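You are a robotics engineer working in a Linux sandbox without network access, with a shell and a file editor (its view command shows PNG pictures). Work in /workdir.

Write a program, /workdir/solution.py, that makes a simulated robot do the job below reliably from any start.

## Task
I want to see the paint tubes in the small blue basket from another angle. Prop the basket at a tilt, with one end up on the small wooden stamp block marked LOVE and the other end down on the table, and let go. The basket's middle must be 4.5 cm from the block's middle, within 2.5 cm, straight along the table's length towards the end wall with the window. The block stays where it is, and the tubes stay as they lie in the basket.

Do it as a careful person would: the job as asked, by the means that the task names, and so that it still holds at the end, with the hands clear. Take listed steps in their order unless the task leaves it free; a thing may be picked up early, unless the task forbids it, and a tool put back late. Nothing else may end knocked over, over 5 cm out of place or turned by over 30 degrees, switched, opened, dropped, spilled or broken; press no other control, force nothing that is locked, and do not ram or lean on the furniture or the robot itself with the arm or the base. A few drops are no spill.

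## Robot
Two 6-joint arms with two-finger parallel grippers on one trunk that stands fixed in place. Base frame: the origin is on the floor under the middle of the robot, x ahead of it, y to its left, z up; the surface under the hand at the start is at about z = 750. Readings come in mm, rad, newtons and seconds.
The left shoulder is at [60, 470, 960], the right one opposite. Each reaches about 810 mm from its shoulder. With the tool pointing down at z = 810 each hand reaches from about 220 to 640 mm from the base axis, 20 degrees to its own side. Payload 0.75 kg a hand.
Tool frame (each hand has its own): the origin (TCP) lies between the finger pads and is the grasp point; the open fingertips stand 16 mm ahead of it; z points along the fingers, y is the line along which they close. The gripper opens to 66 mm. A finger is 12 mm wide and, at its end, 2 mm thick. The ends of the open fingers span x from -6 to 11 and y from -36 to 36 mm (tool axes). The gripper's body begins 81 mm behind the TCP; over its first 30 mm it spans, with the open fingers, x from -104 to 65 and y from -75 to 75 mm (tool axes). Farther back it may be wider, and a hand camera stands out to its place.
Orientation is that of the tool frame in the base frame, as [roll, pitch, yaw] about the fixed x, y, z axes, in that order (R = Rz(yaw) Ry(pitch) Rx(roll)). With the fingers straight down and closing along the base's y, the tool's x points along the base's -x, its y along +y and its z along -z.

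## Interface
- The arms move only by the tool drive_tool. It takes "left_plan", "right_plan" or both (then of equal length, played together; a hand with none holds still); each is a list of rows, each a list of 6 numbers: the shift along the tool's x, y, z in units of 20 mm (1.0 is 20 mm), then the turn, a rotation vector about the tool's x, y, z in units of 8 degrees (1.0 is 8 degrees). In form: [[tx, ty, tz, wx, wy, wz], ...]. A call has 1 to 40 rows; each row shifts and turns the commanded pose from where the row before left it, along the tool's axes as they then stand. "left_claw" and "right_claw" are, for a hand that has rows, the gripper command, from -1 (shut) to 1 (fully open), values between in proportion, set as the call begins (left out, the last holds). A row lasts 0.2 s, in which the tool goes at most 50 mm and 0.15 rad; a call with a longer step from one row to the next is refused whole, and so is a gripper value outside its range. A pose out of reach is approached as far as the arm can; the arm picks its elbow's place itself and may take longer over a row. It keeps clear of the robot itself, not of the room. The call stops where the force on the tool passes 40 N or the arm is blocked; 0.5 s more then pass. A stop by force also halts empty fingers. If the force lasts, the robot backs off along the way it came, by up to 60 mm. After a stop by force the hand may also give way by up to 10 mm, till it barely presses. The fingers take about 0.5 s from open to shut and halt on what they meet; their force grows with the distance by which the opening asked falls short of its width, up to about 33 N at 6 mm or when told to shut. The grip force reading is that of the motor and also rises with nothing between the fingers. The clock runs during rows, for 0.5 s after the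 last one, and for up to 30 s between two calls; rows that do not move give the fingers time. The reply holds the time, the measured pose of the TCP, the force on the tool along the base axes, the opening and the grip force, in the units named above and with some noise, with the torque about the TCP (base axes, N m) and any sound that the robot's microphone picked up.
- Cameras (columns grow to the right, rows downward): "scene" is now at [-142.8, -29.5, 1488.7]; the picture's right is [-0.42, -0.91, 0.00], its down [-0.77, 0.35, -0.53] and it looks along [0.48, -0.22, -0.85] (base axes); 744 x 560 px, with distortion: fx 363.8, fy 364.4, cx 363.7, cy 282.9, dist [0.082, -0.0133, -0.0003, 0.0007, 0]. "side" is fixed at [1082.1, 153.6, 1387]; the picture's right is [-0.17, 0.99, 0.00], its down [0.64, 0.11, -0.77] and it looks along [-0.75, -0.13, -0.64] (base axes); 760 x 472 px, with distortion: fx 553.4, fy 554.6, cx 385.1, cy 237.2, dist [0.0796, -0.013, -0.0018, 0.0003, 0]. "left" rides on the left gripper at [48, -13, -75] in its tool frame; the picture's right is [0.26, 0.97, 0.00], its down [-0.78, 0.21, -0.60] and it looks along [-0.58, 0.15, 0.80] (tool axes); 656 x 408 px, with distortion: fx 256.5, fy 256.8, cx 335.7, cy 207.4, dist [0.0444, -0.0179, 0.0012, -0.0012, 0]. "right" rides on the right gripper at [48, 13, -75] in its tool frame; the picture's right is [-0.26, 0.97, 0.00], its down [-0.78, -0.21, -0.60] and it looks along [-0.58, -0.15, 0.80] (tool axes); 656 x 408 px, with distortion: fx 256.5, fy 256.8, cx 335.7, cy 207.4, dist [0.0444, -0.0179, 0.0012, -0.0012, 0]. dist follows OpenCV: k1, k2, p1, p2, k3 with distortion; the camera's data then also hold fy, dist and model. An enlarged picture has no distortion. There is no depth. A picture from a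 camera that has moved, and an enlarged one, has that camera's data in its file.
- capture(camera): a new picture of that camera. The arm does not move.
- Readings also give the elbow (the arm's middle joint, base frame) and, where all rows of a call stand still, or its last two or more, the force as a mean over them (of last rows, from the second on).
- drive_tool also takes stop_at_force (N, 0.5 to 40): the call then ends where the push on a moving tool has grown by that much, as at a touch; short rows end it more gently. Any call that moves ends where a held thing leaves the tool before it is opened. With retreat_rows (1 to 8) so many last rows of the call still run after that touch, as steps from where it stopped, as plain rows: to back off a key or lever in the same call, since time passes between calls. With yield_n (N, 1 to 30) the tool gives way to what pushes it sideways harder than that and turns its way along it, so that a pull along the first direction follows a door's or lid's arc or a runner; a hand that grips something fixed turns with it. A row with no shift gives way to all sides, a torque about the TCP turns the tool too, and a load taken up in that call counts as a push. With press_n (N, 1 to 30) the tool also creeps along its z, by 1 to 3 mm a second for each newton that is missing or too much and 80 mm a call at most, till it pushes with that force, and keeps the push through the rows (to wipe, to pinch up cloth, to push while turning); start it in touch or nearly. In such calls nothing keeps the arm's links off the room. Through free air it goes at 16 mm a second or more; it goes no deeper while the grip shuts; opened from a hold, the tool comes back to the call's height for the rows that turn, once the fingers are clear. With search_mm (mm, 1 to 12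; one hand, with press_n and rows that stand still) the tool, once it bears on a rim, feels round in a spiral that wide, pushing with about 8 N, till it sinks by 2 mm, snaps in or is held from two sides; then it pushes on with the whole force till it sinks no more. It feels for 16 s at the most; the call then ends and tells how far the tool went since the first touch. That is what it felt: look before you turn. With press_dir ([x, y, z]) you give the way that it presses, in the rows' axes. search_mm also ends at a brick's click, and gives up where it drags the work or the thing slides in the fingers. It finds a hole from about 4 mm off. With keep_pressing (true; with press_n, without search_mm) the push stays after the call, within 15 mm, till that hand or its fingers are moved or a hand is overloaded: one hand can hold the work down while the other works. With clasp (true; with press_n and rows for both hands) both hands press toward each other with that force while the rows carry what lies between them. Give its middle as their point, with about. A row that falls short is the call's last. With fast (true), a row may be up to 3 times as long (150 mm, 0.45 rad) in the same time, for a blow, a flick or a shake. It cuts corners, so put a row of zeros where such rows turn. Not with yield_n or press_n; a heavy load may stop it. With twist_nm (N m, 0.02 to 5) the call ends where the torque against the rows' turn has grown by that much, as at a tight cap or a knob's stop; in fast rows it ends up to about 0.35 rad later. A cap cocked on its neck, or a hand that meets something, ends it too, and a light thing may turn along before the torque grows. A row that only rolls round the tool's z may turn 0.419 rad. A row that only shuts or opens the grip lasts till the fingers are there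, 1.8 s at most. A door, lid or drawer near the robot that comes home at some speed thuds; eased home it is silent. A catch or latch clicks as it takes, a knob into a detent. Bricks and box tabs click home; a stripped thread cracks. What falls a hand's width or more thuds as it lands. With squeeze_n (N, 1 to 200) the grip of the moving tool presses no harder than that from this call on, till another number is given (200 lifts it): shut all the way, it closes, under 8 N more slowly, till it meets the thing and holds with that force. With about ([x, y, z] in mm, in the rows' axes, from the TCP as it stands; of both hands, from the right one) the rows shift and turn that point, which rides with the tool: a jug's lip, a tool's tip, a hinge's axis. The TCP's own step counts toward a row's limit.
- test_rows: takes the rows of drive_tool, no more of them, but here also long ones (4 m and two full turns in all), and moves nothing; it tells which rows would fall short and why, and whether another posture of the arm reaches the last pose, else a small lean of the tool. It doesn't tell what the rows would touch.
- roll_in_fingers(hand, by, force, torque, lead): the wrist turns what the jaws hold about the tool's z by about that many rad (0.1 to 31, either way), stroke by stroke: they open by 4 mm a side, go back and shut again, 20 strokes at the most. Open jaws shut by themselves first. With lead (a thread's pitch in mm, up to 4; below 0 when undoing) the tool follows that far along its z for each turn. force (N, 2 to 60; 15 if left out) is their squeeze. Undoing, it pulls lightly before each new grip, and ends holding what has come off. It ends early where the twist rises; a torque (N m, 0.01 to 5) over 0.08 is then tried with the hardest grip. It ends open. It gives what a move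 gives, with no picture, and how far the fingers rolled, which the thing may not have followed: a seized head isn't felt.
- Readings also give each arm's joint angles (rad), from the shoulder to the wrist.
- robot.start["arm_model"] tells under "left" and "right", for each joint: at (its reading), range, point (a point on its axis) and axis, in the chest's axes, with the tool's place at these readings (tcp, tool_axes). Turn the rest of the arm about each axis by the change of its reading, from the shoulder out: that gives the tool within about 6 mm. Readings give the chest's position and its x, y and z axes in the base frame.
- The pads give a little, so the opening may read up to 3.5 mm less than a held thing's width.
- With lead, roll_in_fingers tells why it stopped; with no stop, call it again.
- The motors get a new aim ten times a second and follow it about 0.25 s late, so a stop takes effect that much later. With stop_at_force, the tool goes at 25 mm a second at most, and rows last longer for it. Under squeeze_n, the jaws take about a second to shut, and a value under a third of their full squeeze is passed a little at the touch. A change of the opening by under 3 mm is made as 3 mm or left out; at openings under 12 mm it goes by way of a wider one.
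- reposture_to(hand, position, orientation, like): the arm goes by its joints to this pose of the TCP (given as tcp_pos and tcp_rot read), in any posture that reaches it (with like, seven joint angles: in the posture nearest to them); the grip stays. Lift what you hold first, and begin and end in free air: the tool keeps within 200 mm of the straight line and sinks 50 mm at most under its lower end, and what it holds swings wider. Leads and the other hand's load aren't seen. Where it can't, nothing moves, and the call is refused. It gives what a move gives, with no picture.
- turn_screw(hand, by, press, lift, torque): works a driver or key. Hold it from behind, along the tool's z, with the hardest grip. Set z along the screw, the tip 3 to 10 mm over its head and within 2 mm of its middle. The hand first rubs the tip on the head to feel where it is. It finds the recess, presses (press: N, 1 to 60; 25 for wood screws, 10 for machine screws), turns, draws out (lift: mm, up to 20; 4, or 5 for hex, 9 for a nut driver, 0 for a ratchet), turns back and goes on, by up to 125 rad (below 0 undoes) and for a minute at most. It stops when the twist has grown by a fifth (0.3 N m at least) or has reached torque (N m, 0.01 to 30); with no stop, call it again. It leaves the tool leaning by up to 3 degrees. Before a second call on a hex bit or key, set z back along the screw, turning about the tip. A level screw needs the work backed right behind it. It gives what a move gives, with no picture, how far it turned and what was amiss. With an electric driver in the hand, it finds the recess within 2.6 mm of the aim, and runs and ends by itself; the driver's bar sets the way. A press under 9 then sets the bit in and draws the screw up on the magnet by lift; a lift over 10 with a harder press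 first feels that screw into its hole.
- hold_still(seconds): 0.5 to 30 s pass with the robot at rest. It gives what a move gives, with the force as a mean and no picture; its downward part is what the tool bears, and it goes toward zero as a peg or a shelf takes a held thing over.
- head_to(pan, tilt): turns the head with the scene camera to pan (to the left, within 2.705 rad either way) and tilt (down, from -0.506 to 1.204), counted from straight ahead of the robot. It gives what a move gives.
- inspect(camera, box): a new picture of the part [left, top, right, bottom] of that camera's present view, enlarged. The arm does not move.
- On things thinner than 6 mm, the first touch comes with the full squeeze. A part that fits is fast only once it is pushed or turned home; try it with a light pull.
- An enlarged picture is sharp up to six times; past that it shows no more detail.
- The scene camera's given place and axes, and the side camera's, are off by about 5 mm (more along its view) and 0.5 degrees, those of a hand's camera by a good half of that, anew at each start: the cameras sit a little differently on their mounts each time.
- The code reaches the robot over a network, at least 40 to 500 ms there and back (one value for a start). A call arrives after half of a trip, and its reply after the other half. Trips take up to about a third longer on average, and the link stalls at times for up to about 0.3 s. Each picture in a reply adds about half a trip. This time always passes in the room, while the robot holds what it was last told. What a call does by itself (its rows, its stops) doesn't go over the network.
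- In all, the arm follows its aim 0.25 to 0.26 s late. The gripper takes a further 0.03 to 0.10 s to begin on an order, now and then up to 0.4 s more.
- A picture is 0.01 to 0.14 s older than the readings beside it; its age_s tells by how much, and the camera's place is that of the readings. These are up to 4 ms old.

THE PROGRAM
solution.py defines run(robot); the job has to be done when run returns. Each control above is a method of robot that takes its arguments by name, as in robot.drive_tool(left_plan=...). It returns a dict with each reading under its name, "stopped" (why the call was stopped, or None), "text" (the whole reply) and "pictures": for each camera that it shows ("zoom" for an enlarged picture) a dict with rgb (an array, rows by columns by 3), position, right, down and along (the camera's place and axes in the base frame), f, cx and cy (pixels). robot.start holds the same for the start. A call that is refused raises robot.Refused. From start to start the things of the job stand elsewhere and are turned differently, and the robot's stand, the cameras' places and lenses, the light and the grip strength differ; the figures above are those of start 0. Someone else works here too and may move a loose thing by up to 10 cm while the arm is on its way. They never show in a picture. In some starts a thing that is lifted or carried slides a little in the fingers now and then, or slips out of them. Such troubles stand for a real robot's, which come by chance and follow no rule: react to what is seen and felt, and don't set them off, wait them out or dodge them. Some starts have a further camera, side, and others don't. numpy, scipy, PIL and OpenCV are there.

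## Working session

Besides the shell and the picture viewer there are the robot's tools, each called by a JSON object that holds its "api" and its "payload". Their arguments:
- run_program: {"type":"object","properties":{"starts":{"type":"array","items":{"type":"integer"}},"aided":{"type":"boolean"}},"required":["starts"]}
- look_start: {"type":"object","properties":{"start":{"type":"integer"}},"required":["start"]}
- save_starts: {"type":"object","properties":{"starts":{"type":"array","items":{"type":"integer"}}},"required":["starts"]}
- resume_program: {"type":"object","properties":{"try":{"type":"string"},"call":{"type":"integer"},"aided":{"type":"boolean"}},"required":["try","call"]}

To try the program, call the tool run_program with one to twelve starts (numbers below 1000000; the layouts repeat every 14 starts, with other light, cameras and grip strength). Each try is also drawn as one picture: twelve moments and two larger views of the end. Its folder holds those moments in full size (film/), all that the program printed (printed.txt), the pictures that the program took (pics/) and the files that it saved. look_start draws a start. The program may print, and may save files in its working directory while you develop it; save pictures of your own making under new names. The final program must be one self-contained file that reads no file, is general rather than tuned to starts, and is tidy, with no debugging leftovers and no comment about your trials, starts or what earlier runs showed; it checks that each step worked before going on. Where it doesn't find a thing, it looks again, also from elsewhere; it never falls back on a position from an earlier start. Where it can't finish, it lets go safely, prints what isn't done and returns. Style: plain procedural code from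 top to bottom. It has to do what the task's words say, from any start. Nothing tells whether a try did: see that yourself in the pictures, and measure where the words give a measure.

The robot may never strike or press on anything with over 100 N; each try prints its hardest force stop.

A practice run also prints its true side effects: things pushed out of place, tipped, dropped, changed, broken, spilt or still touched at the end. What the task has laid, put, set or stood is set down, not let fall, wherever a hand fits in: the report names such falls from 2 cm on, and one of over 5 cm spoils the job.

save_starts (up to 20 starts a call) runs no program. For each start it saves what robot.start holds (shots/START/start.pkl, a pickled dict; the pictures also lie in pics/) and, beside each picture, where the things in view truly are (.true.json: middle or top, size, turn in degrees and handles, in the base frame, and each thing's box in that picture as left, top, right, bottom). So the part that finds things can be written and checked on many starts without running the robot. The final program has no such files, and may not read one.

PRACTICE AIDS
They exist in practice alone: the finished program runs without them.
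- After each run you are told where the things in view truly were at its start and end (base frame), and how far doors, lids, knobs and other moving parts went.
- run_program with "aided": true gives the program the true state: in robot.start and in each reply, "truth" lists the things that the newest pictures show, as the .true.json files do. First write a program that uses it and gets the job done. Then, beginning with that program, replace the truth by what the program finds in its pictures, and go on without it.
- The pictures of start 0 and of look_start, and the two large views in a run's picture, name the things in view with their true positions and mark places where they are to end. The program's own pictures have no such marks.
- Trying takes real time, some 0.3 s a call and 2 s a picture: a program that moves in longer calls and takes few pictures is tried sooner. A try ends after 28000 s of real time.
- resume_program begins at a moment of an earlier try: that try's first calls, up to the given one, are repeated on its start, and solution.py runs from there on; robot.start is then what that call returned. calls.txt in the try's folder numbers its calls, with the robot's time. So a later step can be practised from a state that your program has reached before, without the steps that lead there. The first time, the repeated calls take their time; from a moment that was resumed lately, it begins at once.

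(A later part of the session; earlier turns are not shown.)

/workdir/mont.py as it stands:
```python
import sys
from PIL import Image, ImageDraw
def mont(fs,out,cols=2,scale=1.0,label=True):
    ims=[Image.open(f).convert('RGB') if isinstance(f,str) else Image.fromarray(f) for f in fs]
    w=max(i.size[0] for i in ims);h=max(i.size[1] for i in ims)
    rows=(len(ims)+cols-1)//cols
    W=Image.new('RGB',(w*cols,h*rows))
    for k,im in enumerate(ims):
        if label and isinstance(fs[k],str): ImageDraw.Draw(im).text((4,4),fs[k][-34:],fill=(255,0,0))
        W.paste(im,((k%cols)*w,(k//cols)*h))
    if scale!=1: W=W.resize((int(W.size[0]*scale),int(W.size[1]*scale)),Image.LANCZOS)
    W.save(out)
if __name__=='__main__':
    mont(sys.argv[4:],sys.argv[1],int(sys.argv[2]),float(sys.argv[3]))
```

{"api": "run_program", "payload": {"starts": [0,12,8], "aided": true}}

```text
start 0: the program ran to its end; ended at 110 s after 76 calls; force stops 0; side effects: none; picture: runs/009_start0/film.png
truly, at the start (base frame, mm): small basket middle [627.0, 152.0, 789.0], turned -45.0 degrees; craft table top [467.0, -325.0, 750.0], turned -45.0 degrees; rubber stamp middle [412.0, -82.0, 762.0], turned -45.0 degrees; badge front middle [523.0, -283.0, 754.0], turned -135.0 degrees; badge back middle [467.0, -339.0, 753.0], turned -135.0 degrees; gift box lid middle [619.0, -201.0, 760.0], turned -135.0 degrees; badge front middle [566.0, -325.0, 754.0], turned -135.0 degrees; badge back middle [509.0, -382.0, 753.0], turned -135.0 degrees; plain card middle [410.0, -438.0, 750.0], turned -135.0 degrees; wooden rosette middle [672.0, -261.0, 754.0], turned -135.0 degrees; wooden plaque middle [693.0, -106.0, 756.0], turned -135.0 degrees; badge front middle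 [608.0, -367.0, 754.0], turned -135.0 degrees; badge back middle [552.0, -424.0, 753.0], turned -135.0 degrees; paint tube middle [607.0, 174.0, 767.0], turned -45.0 degrees; paint tube middle [639.0, 142.0, 767.0], turned -45.0 degrees; separated paint bottle middle [774.0, -138.0, 800.0], turned -135.0 degrees
truly, at the end (base frame, mm): small basket middle [451.0, -53.0, 807.0], turned -45.0 degrees; craft table top [467.0, -325.0, 750.0], turned -45.0 degrees; plain card middle [410.0, -438.0, 750.0], turned -135.0 degrees; badge back middle [467.0, -339.0, 753.0], turned -135.0 degrees; gift tag middle [308.0, -513.0, 751.0], turned -135.0 degrees; badge back middle [509.0, -382.0, 753.0], turned -135.0 degrees; badge front middle [523.0, -283.0, 754.0], turned -135.0 degrees; rubber stamp middle [412.0, -82.0, 762.0], turned -45.0 degrees; badge front middle [566.0, -325.0, 754.0], turned -135.0 degrees; badge back middle [552.0, -424.0, 753.0], turned -135.0 degrees; gift tag middle [386.0, -590.0, 751.0], turned -135.0 degrees; paint tube middle [457.0, -68.0, 785.0], turned -45.0 degrees

start 12: the program ran to its end; ended at 112 s after 81 calls; force stops 1, the hardest at 40 N; side effects: none; picture: runs/009_start12/film.png
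truly, at the start (base frame, mm): small basket middle [607.0, 130.0, 789.0], turned -45.0 degrees; craft table top [467.0, -325.0, 750.0], turned -45.0 degrees; rubber stamp middle [495.0, -92.0, 762.0], turned -45.0 degrees; badge front middle [523.0, -283.0, 754.0], turned -135.0 degrees; badge back middle [467.0, -339.0, 753.0], turned -135.0 degrees; gift box lid middle [619.0, -202.0, 760.0], turned -135.0 degrees; badge front middle [566.0, -325.0, 754.0], turned -135.0 degrees; badge back middle [509.0, -382.0, 753.0], turned -135.0 degrees; plain card middle [410.0, -438.0, 750.0], turned -135.0 degrees; wooden plaque middle [693.0, -106.0, 756.0], turned -135.0 degrees; wooden rosette middle [672.0, -262.0, 754.0], turned -135.0 degrees; paint tube middle [586.0, 152.0, 767.0], turned -45.0 degrees; badge front middle [608.0, -368.0, 754.0], turned -135.0 degrees; paint tube middle [619.0, 119.0, 767.0], turned -45.0 degrees
truly, at the end (base frame, mm): small basket middle [534.0, -61.0, 807.0], turned -44.0 degrees; craft table top [467.0, -325.0, 750.0], turned -45.0 degrees; plain card middle [410.0, -438.0, 750.0], turned -135.0 degrees; badge back middle [467.0, -339.0, 753.0], turned -135.0 degrees; gift tag middle [308.0, -513.0, 751.0], turned -135.0 degrees; badge back middle [509.0, -382.0, 753.0], turned -135.0 degrees; badge front middle [523.0, -283.0, 754.0], turned -135.0 degrees; badge front middle [566.0, -325.0, 754.0], turned -135.0 degrees; badge back middle [552.0, -424.0, 753.0], turned -135.0 degrees; gift tag middle [385.0, -590.0, 751.0], turned -135.0 degrees

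start 8: the program ran to its end; ended at 121 s after 84 calls; force stops 2, the hardest at 40 N; side effects: none; picture: runs/009_start8/film.png
truly, at the start (base frame, mm): small basket middle [682.0, 173.0, 789.0], turned -45.0 degrees; craft table top [467.0, -325.0, 750.0], turned -45.0 degrees; rubber stamp middle [485.0, -95.0, 762.0], turned -45.0 degrees; paint tube middle [661.0, 195.0, 767.0], turned -45.0 degrees; badge front middle [523.0, -283.0, 754.0], turned -135.0 degrees; gift box lid middle [619.0, -201.0, 760.0], turned -135.0 degrees; badge back middle [467.0, -339.0, 753.0], turned -135.0 degrees; paint tube middle [694.0, 162.0, 767.0], turned -45.0 degrees; badge front middle [566.0, -325.0, 754.0], turned -135.0 degrees; wooden plaque middle [693.0, -106.0, 756.0], turned -135.0 degrees; clip box middle [756.0, 304.0, 767.0], turned -45.0 degrees; badge back middle [509.0, -382.0, 753.0], turned -135.0 degrees
truly, at the end (base frame, mm): small basket middle [528.0, -63.0, 806.0], turned -45.0 degrees; craft table top [467.0, -325.0, 750.0], turned -45.0 degrees; plain card middle [410.0, -438.0, 750.0], turned -135.0 degrees; badge back middle [467.0, -339.0, 753.0], turned -135.0 degrees; gift tag middle [308.0, -513.0, 751.0], turned -135.0 degrees; badge back middle [509.0, -382.0, 753.0], turned -135.0 degrees; badge front middle [523.0, -283.0, 754.0], turned -135.0 degrees; badge front middle [566.0, -325.0, 754.0], turned -135.0 degrees; badge back middle [552.0, -424.0, 753.0], turned -135.0 degrees; gift tag middle [386.0, -590.0, 751.0], turned -135.0 degrees; rubber stamp middle [485.0, -95.0, 762.0], turned -45.0 degrees
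```

```bash
cd /workdir; for k in 0 12 8; do echo == $k; cut -c1-170 runs/009_start$k/out.txt; done
```

```text
== 0
  TRUE BLOCK 0 ([412.0, -82.0, 762.0], -45.0, 0)
4 t7 find_basket [622.5 160.8 743.6] y45.2 p0.1 r0.4| true [627 152 789] y-45 t0 foot0
8 t7 find_block [416.4 -81.5 774. ] y-45.0 p-0.0 r0.0
8 t7 plan_step left lean 45 [83.5  0.  49.4] -> [504.6   7.1 750. ] y45.1 p-0.0 r0.0
12 t15 hand_view E [0.  2.5 4.7] [ 0.5 -2.1  0. ]
22 t31 pinch [630.2 161.3 749.8] y45.6 p-0.1 r0.1 gap 2.2 tcp[81.3  0.2 48.8]| true [630 154 789] y-45 t0 foot0
26 t34 steer err[ 1.4 -0.9  3.8] [ 0.3 -1.6 -0.4] low 15.1 tcp[81.7  0.1 48.2]| true [631 153 807] y-45 t2 foot15
28 t37 steer err[ 2.3 -1.2  0.7] [ 0.1 -0.6  0.3] low 13.7 tcp[82.3  0.5 48.1]| true [601 115 804] y-45 t1 foot13
30 t40 steer err[0.5 0.9 0. ] [ 0.2 -0.  -0.3] low 13.7 tcp[82.5  0.9 48.3]| true [568  79 803] y-45 t0 foot13
32 t44 steer err[-0.2 -0.3  1.9] [ 0.  -0.2 -0.4] low 15.6 tcp[82.6  1.4 47.2]| true [536  39 805] y-45 t0 foot15
34 t47 steer err[ 0.2 -0.1  0.6] [ 0.  -0.3 -0.4] low 14.1 tcp[84.7  2.7 46. ]| true [505   1 803] y-45 t0 foot14
36 t49 steer err[ 1.8 -2.2  0.3] [-0.1 -0.6 -0.2] low 3.3 tcp[84.2  2.  47.8]| true [506  -1 793] y-46 t1 foot3
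38 t52 steer err[-1.3 -2.1  2.4] [-0.1  0.2 -0.4] low 0.0 tcp[83.   2.  47.9]| true [505  -3 789] y-46 t0 foot0
43 t63 find_basket [504.6   3.2 750.2] y43.9 p-0.1 r0.0| true [505  -3 789] y-46 t0 foot0
45 t63 find_block [416.4 -81.5 774. ] y-45.0 p-0.0 r0.0
45 t63 plan_step right lean 30 [-27.   48.4  45.8] -> [443.8 -54.  769.1] y45.1 p13.0 r0.0
49 t70 hand_view E [4.5 3.  1.4] [-0.4 -2.5  0.8]
57 t82 track_basket jump 10.3 [499.   10.2 750.3] y44.6 p-0.0 r-0.1| true [500   4 789] y-46 t0 foot0
57 t82 pinch [499.   10.2 750.3] y44.6 p-0.0 r-0.1 gap 2.2 tcp[-28.   39.5  45.7]| true [500   4 789] y-46 t0 foot0
61 t86 track_basket jump 8.9 [501.3   6.9 781.4] y43.7 p13.2 r0.2| true [508   7 819] y-46 t13 foot12
61 t86 steer err[ 2.3 -3.3 -2. ] [-0.   0.3 -1.4] low 11.8 tcp[-28.6  45.1  47.3]| true [508   7 819] y-46 t13 foot12
63 t88 steer err[-0.3  3.   2.6] [ 0.4 -0.  -0.3] low 17.1 tcp[-28.6  44.2  46.4]| true [505  13 824] y-45 t13 foot17
65 t92 track_basket jump 6.0 [471.5 -23.3 784.1] y45.7 p14.9 r0.2| true [479 -22 822] y-44 t15 foot12
65 t92 steer err[ 0.1 -1.4  0.6] [-1.3  1.5  0.6] low 12.0 tcp[-29.1  44.4  47.2]| true [479 -22 822] y-44 t15 foot12
67 t95 steer err[0.6 0.5 4.1] [ 0.6  0.  -0.1] low 18.6 tcp[-29.   43.3  46.9]| true [451 -53 825] y-45 t13 foot18
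69 t98 steer err[-1.2 -0.5 -0.5] [ 0.2  0.3 -0.1] low 3.1 tcp[-29.   43.1  46.9]| true [450 -54 811] y-45 t13 foot3
71 t100 steer err[0.8 1.1 2.1] [ 0.  -0.3  0.2] low 0.2 tcp[-29.2  43.6  47.6]| true [451 -52 807] y-45 t13 foot0
76 t109 find_basket [444.  -53.5 769. ] y45.2 p12.9 r0.0| true [451 -53 807] y-45 t13 foot0
The basket is propped on the block.
END along 48.1 side -7.1 | true [451 -53 807] y-45 t13 foot0 tubes [(-4, 30, -44.0), (-6, -15, -45.0)] t 109.2
== 12
  TRUE BLOCK 0 ([495.0, -92.0, 762.0], -45.0, 0)
4 t7 find_basket [608.7 134.3 741.7] y45.0 p-0.1 r0.2| true [607 130 789] y-45 t0 foot0
8 t7 find_block [503.1 -96.7 774. ] y-45.0 p-0.0 r0.0
8 t7 plan_step left lean 40 [83.5  0.  44.9] -> [531.   52.3 750. ] y45.0 p-0.0 r0.0
12 t16 hand_view E [6.4 3.4 7.8] [-3.1  0.6  4.3]
22 t30 pinch [614.2 134.9 749.7] y45.0 p-0.0 r-0.1 gap 2.6 tcp[79.1  1.1 43.9]| true [611 133 789] y-45 t0 foot0
26 t33 steer err[1.7 3.8 0.2] [ 1.9 -2.2 -1.2] low 9.8 tcp[80.5  0.8 43.5]| true [611 136 803] y-46 t3 foot10
28 t36 steer err[ 1.3  0.8 -3.2] [ 0.3 -0.  -0. ] low 10.3 tcp[80.8  1.3 43.5]| true [612 134 800] y-45 t0 foot10
30 t40 steer err[ 1.   2.1 -0.2] [0.9 0.  0.3] low 12.3 tcp[80.3  1.2 43.6]| true [571  94 803] y-45 t1 foot12
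32 t43 steer err[-0.3  3.  -3.3] [ 1.3 -0.4 -0.3] low 8.4 tcp[81.1  1.7 43.8]| true [528  53 800] y-45 t1 foot8
34 t46 steer err[ 0.9  2.4 -2.8] [ 0.7 -0.4 -0.6] low -0.2 tcp[80.   2.3 44. ]| true [528  55 790] y-46 t1 foot0
36 t48 steer err[0.6 1.8 1.8] [ 0.  -0.  -0.2] low -0.3 tcp[80.1  1.7 44.1]| true [529  57 789] y-46 t0 foot0
41 t58 find_basket [531.7  59.2 750.1] y43.8 p-0.0 r0.0| true [529  58 789] y-46 t0 foot0
43 t58 find_block [503.1 -96.7 774. ] y-45.0 p-0.0 r0.0
43 t58 plan_step right lean 45 [-27.   48.4  45.8] -> [530.6 -69.2 769.1] y45.0 p13.0 r0.0
47 t65 hand_view E [ 3.3  3.  -1.5] [-1.2 -2.1  1.8]
54 t76 pinch [530.4  60.3 750.1] y43.4 p-0.0 r-0.1 gap 2.2 tcp[-26.3  46.4  46.4]| true [528  59 789] y-47 t0 foot0
58 t80 track_basket jump 10.2 [533.4  55.  779.6] y43.0 p13.7 r0.2| true [537  60 818] y-47 t14 foot10
58 t80 steer err[ 3.1 -5.3 -3.8] [-0.4  0.6 -2. ] low 9.3 tcp[-27.   52.2  48.5]| true [537  60 818] y-47 t14 foot10
The right arm stopped: stopped in row 5 (right hand): the force on the tool passed its limit at 40 N (the readings are from after the stop); the commanded pose is now the
60 t82 steer err[-0.  -0.8 -2.4] [ 0.2  0.4 -0.7] low 11.4 tcp[-27.1  52.1  48.4]| true [533  64 820] y-46 t13 foot12
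62 t85 steer err[1.  2.8 8.2] [ 0.5 -0.6  0.8] low 23.6 tcp[-26.3  50.4  48.1]| true [534  25 830] y-44 t12 foot24
64 t87 steer err[1.  0.5 6.1] [ 0.5 -0.1 -0.1] low 20.9 tcp[-26.8  50.4  47.2]| true [535  22 827] y-45 t12 foot21
66 t89 steer err[2.6 1.6 6. ] [ 0.9 -0.4 -0. ] low 21.4 tcp[-26.5  49.7  47.9]| true [536  23 827] y-45 t12 foot21
68 t90 steer err[ 3.5 -1.2  1. ] [ 0.2 -0.4 -0.3] low 15.8 tcp[-26.8  49.8  47.7]| true [537  21 822] y-45 t12 foot16
70 t94 steer err[1.9 0.9 4.3] [ 0.2 -0.   0.1] low 18.7 tcp[-26.9  50.5  47.1]| true [536 -20 826] y-45 t13 foot19
72 t97 steer err[-0.   1.2  2.5] [0.5 0.2 0.4] low 16.6 tcp[-26.8  50.4  47.1]| true [534 -63 824] y-45 t13 foot17
74 t100 steer err[-0.1  0.2  0.2] [ 0.2  0.2 -0.2] low 4.0 tcp[-27.   49.9  47. ]| true [534 -62 811] y-45 t13 foot4
76 t102 steer err[0.1 0.8 2. ] [ 0.1 -0.   0.1] low 0.0 tcp[-26.8  49.4  47.5]| true [534 -61 807] y-44 t13 foot0
81 t111 find_basket [531.1 -67.1 768.7] y45.5 p12.8 r0.1| true [534 -61 807] y-44 t13 foot0
The basket is propped on the block.
END along 49.5 side -5.7 | true [534 -61 807] y-44 t13 foot0 tubes [(-5, 29, -44.0), (-5, -18, -44.0)] t 111.1
== 8
  TRUE BLOCK 0 ([485.0, -95.0, 762.0], -45.0, 0)
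9 t13 find_basket [676.4 174.2 743.1] y44.9 p0.3 r0.0| true [682 173 789] y-45 t0 foot0
13 t13 find_block [486.9 -96.3 774. ] y-45.0 p-0.0 r0.0
13 t13 plan_step left lean 40 [-83.5   0.   44.9] -> [564.3  21.6 750. ] y44.9 p-0.0 r0.0
17 t22 hand_view E [-4.4  1.7 -4.5] [ 1.3  1.9 -1.6]
24 t33 pinch [680.4 177.7 750.3] y44.8 p0.1 r-0.1 gap 2.2 tcp[-85.9   0.1  45.8]| true [684 174 789] y-45 t0 foot0
28 t36 steer err[-0.9  0.7 -3.1] [-0.4  1.2 -0.2] low 8.8 tcp[-86.3   1.2  45.5]| true [683 175 800] y-45 t1 foot9
30 t40 steer err[-0.6  3.  -1.5] [ 0.3 -0.   0.1] low 12.1 tcp[-89.2   0.2  46.7]| true [653 138 802] y-45 t0 foot12
32 t43 steer err[-0.5  1.  -1.1] [ 0.4 -0.4  0.3] low 12.1 tcp[-89.8  -1.1  47.4]| true [625  97 802] y-45 t1 foot11
34 t47 steer err[2.1 3.4 0.5] [ 0.4 -0.7  0.8] low 13.3 tcp[-91.9  -0.5  46.8]| true [598  60 804] y-44 t1 foot13
36 t50 steer err[3.9 4.  1.2] [ 0.6 -0.9  0. ] low 13.4 tcp[-93.9  -0.8  47.6]| true [571  22 804] y-45 t1 foot14
38 t52 steer err[-0.2  1.4 -0.2] [-0.1  0.1  0.4] low 3.7 tcp[-93.2  -1.   47.2]| true [571  24 793] y-44 t0 foot3
40 t55 steer err[ 1.3 -0.7  2.6] [-0.2 -0.3 -0.2] low 0.1 tcp[-93.2  -0.8  47. ]| true [572  23 790] y-45 t0 foot0
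45 t65 find_basket [568.6  26.  750.5] y45.2 p0.1 r-0.0| true [573  23 789] y-45 t0 foot0
47 t65 find_block [486.9 -96.3 774. ] y-45.0 p-0.0 r0.0
47 t65 plan_step right lean 45 [-27.   48.4  45.8] -> [514.4 -68.9 769.1] y44.9 p13.0 r0.0
51 t73 hand_view E [-2.2  4.1  3.9] [ 0.5 -2.7  1.9]
61 t88 track_basket jump 6.5 [565.2  30.1 749.8] y44.6 p0.0 r-0.0| true [569  27 789] y-45 t0 foot0
61 t88 pinch [565.2  30.1 749.8] y44.6 p0.0 r-0.0 gap 2.2 tcp[-29.2  43.3  44. ]| true [569  27 789] y-45 t0 foot0
65 t93 track_basket jump 6.2 [568.   27.  777.1] y44.4 p13.3 r0.2| true [577  30 816] y-46 t13 foot8
65 t93 steer err[ 2.9 -3.2 -6.3] [-0.1  0.4 -0.5] low 7.4 tcp[-30.8  48.2  45.6]| true [577  30 816] y-46 t13 foot8
The right arm stopped: stopped in row 5 (right hand): the force on the tool passed its limit at 40 N (the readings are from after the stop); the commanded pose is now the
67 t95 steer err[1.  0.4 1.2] [0.2 0.3 0.2] low 15.1 tcp[-30.9  47.7  45.6]| true [575  33 823] y-45 t13 foot16
The right arm stopped: stopped in row 4 (right hand): the force on the tool passed its limit at 40 N (the readings are from after the stop); the commanded pose is now the
69 t97 steer err[25.5 47.5  4. ] [0.5 0.3 0.1] low 18.1 tcp[-31.3  47.9  47.3]| true [574  30 826] y-45 t13 foot19
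71 t100 steer err[-0.8  1.5  6. ] [ 0.3 -0.6  0.8] low 21.0 tcp[-30.2  46.9  45. ]| true [548 -15 827] y-44 t12 foot21
73 t102 steer err[-0.3 -0.8 -3.1] [ 0.2 -0.1 -0.3] low 11.5 tcp[-30.   47.5  45. ]| true [549 -17 818] y-45 t13 foot12
75 t106 track_basket jump 8.4 [514.1 -69.1 782.7] y45.0 p15.7 r0.1| true [525 -65 821] y-45 t16 foot10
75 t106 steer err[-0.3 -0.3 -0.7] [-1.8  2.   0. ] low 9.6 tcp[-30.5  47.6  46.8]| true [525 -65 821] y-45 t16 foot10
77 t108 steer err[3.2 2.1 6.3] [ 0.4 -0.1 -0.1] low 10.7 tcp[-30.6  47.6  45.4]| true [528 -63 818] y-45 t12 foot11
  TRUE BLOCK 78 ([485.0, -94.0, 762.0], -45.0, 1)
79 t111 steer err[-0.7  0.2  2.2] [ 0.1 -0.4  0.1] low 0.5 tcp[-30.   45.6  45.5]| true [527 -63 807] y-45 t12 foot0
  TRUE BLOCK 80 ([485.0, -95.0, 762.0], -45.0, 0)
84 t120 find_basket [518.5 -66.  767.8] y45.1 p12.4 r0.1| true [528 -63 806] y-45 t12 foot0
The basket is propped on the block.
END along 53.0 side -7.8 | true [528 -63 806] y-45 t12 foot0 tubes [(25, 29, -45.0), (-4, -17, -45.0)] t 119.9
```

View /workdir/runs/009_start0/film.png

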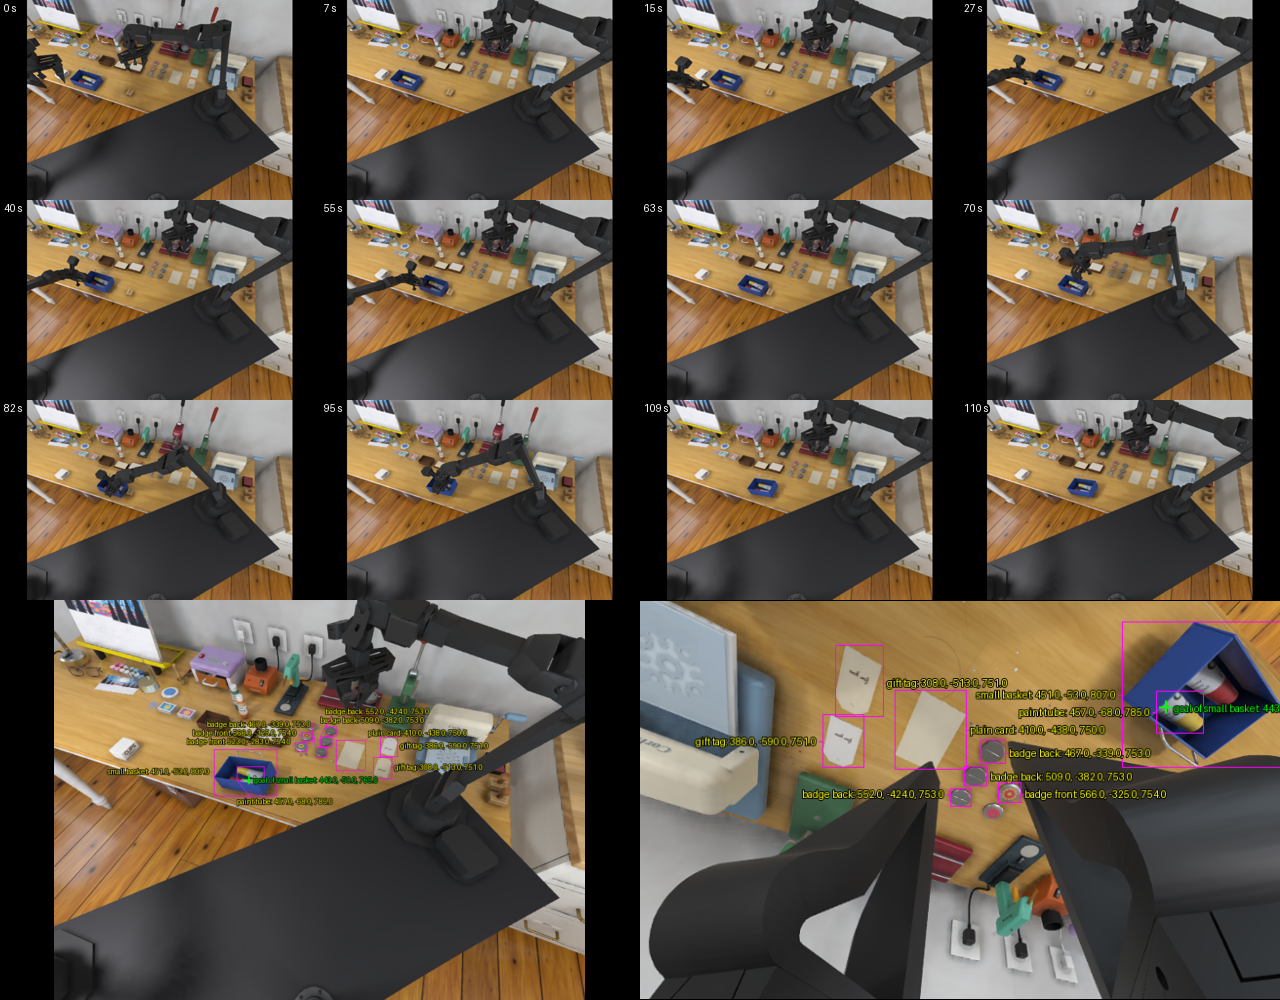

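```bash
cd /workdir; ls runs/009_start8/pics/*zoom.png | tail -22 | tr '\n' ' '; python3 mont.py m.png 4 0.6 $(ls runs/009_start8/pics/*zoom.png | tail -15 | sed -n '1,3p;6,15p' | head -12); tail -22 runs/009_start8/moves.txt | sed 's/  */ /g' | cut -c1-250
```

```text
runs/009_start8/pics/040_zoom.png runs/009_start8/pics/042_zoom.png runs/009_start8/pics/045_zoom.png runs/009_start8/pics/047_zoom.png runs/009_start8/pics/054_zoom.png runs/009_start8/pics/055_zoom.png runs/009_start8/pics/056_zoom.png runs/009_start8/pics/060_zoom.png runs/009_start8/pics/067_zoom.png runs/009_start8/pics/071_zoom.png runs/009_start8/pics/073_zoom.png runs/009_start8/pics/074_zoom.png runs/009_start8/pics/075_zoom.png runs/009_start8/pics/078_zoom.png runs/009_start8/pics/080_zoom.png runs/009_start8/pics/082_zoom.png runs/009_start8/pics/085_zoom.png runs/009_start8/pics/087_zoom.png runs/009_start8/pics/090_zoom.png runs/009_start8/pics/092_zoom.png runs/009_start8/pics/094_zoom.png runs/009_start8/pics/101_zoom.png 42 l q [50. 48.9 60.7 -9.5 28.8 12.3] want [-0.08 -8.39 -1.6 3.15 7.77 -3.49] moved [ 0. -5.84 -1.55 2.06 7.91 -2.69] lag [ 0.08 2.54 0.05 -1.09 0.14 0.8 ] F [0, 0, -8] [-0.3, -0.28, -0.06] gap 30.3 
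43 l q [ 4.3 -18. 103.9 0.1 92.8 4.3] want [-45.93 -67.36 42.67 9.16 64.26 -8.37] moved [-45.72 -66.86 43.2 9.63 64. -8.02] lag [ 0.21 0.5 0.53 0.47 -0.26 0.35] F [3, 0, -8] [-0.13, -0.45, 0.05] gap 30.3 
48 r q [ 29.3 -17.2 102.4 0.6 93.2 29.1] want [ 0.57 -0.79 0.96 -0.69 -0.14 0.71] moved [-0.23 -0.8 0.4 -0.11 0.11 -0.11] lag [-0.8 -0.01 -0.56 0.57 0.26 -0.82] F [1, 1, 0] [0.05, 0.01, -0.03] gap 66.0 
49 r q [43.9 28.1 88.5 2.2 30. -3.1] want [ 14.61 46.22 -13.56 1.17 -63.67 -31.99] moved [ 14.61 45.26 -13.87 1.6 -63.2 -32.2 ] lag [ 0. -0.96 -0.31 0.43 0.47 -0.21] F [0, 0, 6] [-0.33, 0.25, 0.03] gap 66.0 
52 r q [44. 28.2 88.5 1.7 30.1 -2.6] want [-0. 0.96 0.31 -0.43 -0.47 0.21] moved [ 0.11 0.11 0. -0.46 0.06 0.52] lag [ 0.12 -0.84 -0.31 -0.03 0.53 0.3 ] F [-5, -6, 1] [0.33, -0.24, -0.02] gap 29.9 
53 r q [48.7 51.1 60.6 -5.7 25.4 9.9] want [ 4.74 23.12 -27.5 -7.91 -5.39 12.84] moved [ 4.7 22.92 -27.9 -7.39 -4.7 12.49] lag [-0.04 -0.2 -0.4 0.52 0.69 -0.35] F [-9, -11, 5] [-0.28, 0.33, -0.05] gap 29.9 
54 r q [48.7 51.1 60.3 -6. 25.6 10.2] want [ 0.04 -2.05 1.21 -0.63 -0.83 0.52] moved [ 0. 0. -0.34 -0.34 0.23 0.29] lag [-0.04 2.05 -1.55 0.29 1.06 -0.23] F [13, 16, -4] [-0.18, 0.11, -0.03] gap 29.9 
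55 r q [48.7 51. 61.3 -5.4 25. 10.2] want [ 0.04 -2.15 2.32 0.38 -1.35 0.23] moved [ 0. -0.11 1.03 0.63 -0.63 0. ] lag [-0.04 2.04 -1.29 0.25 0.72 -0.23] F [15, 18, -4] [-0.38, 0.21, -0.01] gap 29.9 
57 r q [48.7 55.7 62.7 -7.2 19.4 11.3] want [ 0.04 5.38 1.6 -2.2 -5.84 1.73] moved [ 0. 4.7 1.38 -1.83 -5.56 1.09] lag [-0.04 -0.68 -0.22 0.37 0.29 -0.64] F [-7, -9, 4] [0.24, -0.23, 0.08] gap 29.9 
58 r q [48.7 56. 61.6 -7.3 20.6 12.1] want [ 0.04 0.98 -0.99 -0.37 0.65 0.92] moved [ 0. 0.29 -1.09 -0.06 1.2 0.8 ] lag [-0.04 -0.69 -0.1 0.31 0.55 -0.12] F [-14, -18, 4] [0.37, -0.19, 0.0] gap 29.9 
60 r q [48.7 56.2 61.4 -7.1 20.6 11.9] want [ 0.04 0.69 0.1 -0.31 -0.55 0.12] moved [ 0. 0.23 -0.17 0.17 0. -0.17] lag [-0.04 -0.46 -0.27 0.48 0.55 -0.29] F [-4, -6, 5] [-0.08, 0.16, -0.1] gap 2.2 
64 r q [48.4 65.2 30.9 -1.9 55.3 6.4] want [ -0.54 8.77 -29.95 5.29 33.93 -5.95] moved [ -0.29 9. -30.54 5.21 34.66 -5.5 ] lag [ 0.25 0.22 -0.59 -0.07 0.73 0.45] F [-18, -21, 0] [0.23, -0.14, -0.04] gap 2.2 
66 r q [48.6 64.5 30.9 -1.6 55.7 5.8] want [ 0.44 -3.94 1.5 -0.48 -0.82 -0.55] moved [ 0.17 -0.69 0. 0.29 0.4 -0.63] lag [-0.27 3.25 -1.5 0.77 1.22 -0.08] F [-16, -18, -1] [0.24, -0.21, 0.05] gap 2.2 STOP
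68 r q [48.5 62.3 34.6 -1.5 53.7 5.9] want [ -1.45 -19.69 33.85 -0.48 -17.15 -1.05] moved [-0.11 -2.23 3.72 0.11 -2.01 0.11] lag [ 1.34 17.46 -30.12 0.6 15.14 1.16] F [-22, -25, -2] [0.22, -0.17, 0.09] gap 2.2 STOP
70 r q [47.5 47. 64.9 -2.1 38.5 5.2] want [ -1.29 -17.73 30.4 -0.78 -15.41 -0.94] moved [ -0.97 -15.3 30.31 -0.63 -15.18 -0.69] lag [ 0.31 2.43 -0.09 0.15 0.23 0.26] F [18, 21, -7] [-0.24, 0.44, -0.02] gap 2.2 
72 r q [47.5 48. 64.6 -2.7 38.3 6.7] want [-0.31 0.97 -0.55 -0.44 -0.07 1.15] moved [ 0. 1.03 -0.34 -0.57 -0.23 1.49] lag [ 0.31 0.06 0.21 -0.13 -0.16 0.34] F [-16, -17, 0] [0.43, -0.07, 0.04] gap 2.2 
74 r q [45.8 37.9 83.1 -1.6 29.6 4.3] want [ -2.02 -12.69 18.96 1.2 -8.78 -2.87] moved [ -1.72 -10.14 18.51 1.09 -8.65 -2.41] lag [ 0.3 2.55 -0.46 -0.11 0.13 0.47] F [15, 16, -8] [-0.38, 0.42, -0.02] gap 2.2 
76 r q [45.7 37.8 85.7 -2.2 24. 5.1] want [-0.3 -2.55 3.76 -0.7 -6.45 0.53] moved [-0.06 -0.06 2.64 -0.57 -5.61 0.8 ] lag [ 0.24 2.5 -1.13 0.12 0.84 0.27] F [13, 15, -6] [-0.27, 0.53, -0.02] gap 2.2 
78 r q [45.6 38.9 86.4 -2.4 21.8 5.1] want [-0.24 1.39 1.07 -0.71 -2.3 0.17] moved [-0.11 1.09 0.69 -0.23 -2.23 0. ] lag [ 0.13 -0.3 -0.38 0.48 0.07 -0.17] F [-5, -6, 6] [-0.29, 0.44, -0.05] gap 2.2 
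80 r q [45.7 39. 86.4 -3.5 21.7 5.8] want [-0.13 0.3 0.38 -0.48 -0.07 0.17] moved [ 0.11 0.11 0. -1.09 -0.06 0.69] lag [ 0.24 -0.19 -0.38 -0.61 0.01 0.52] F [-5, -6, 4] [0.0, 0.06, -0.02] gap 30.3 
81 r q [45.7 33.5 84.4 -3. 29.2 5.3] want [-0.24 -7.6 -2.14 0.93 7.63 -1.18] moved [ 0. -5.5 -2.01 0.52 7.51 -0.46] lag [ 0.24 2.1 0.14 -0.41 -0.13 0.72] F [-1, -1, -9] [0.22, -0.31, 0.05] gap 30.3 
82 r q [ 30.1 -17.2 103.8 0.4 91.6 30. ] want [-15.65 -50.69 18.55 3.2 63.74 24.95] moved [-15.64 -50.71 19.42 3.38 62.4 24.69] lag [ 0.01 -0.01 0.87 0.18 -1.35 -0.26] F [8, 7, 3] [0.11, -0.38, -0.05] gap 30.3 
```

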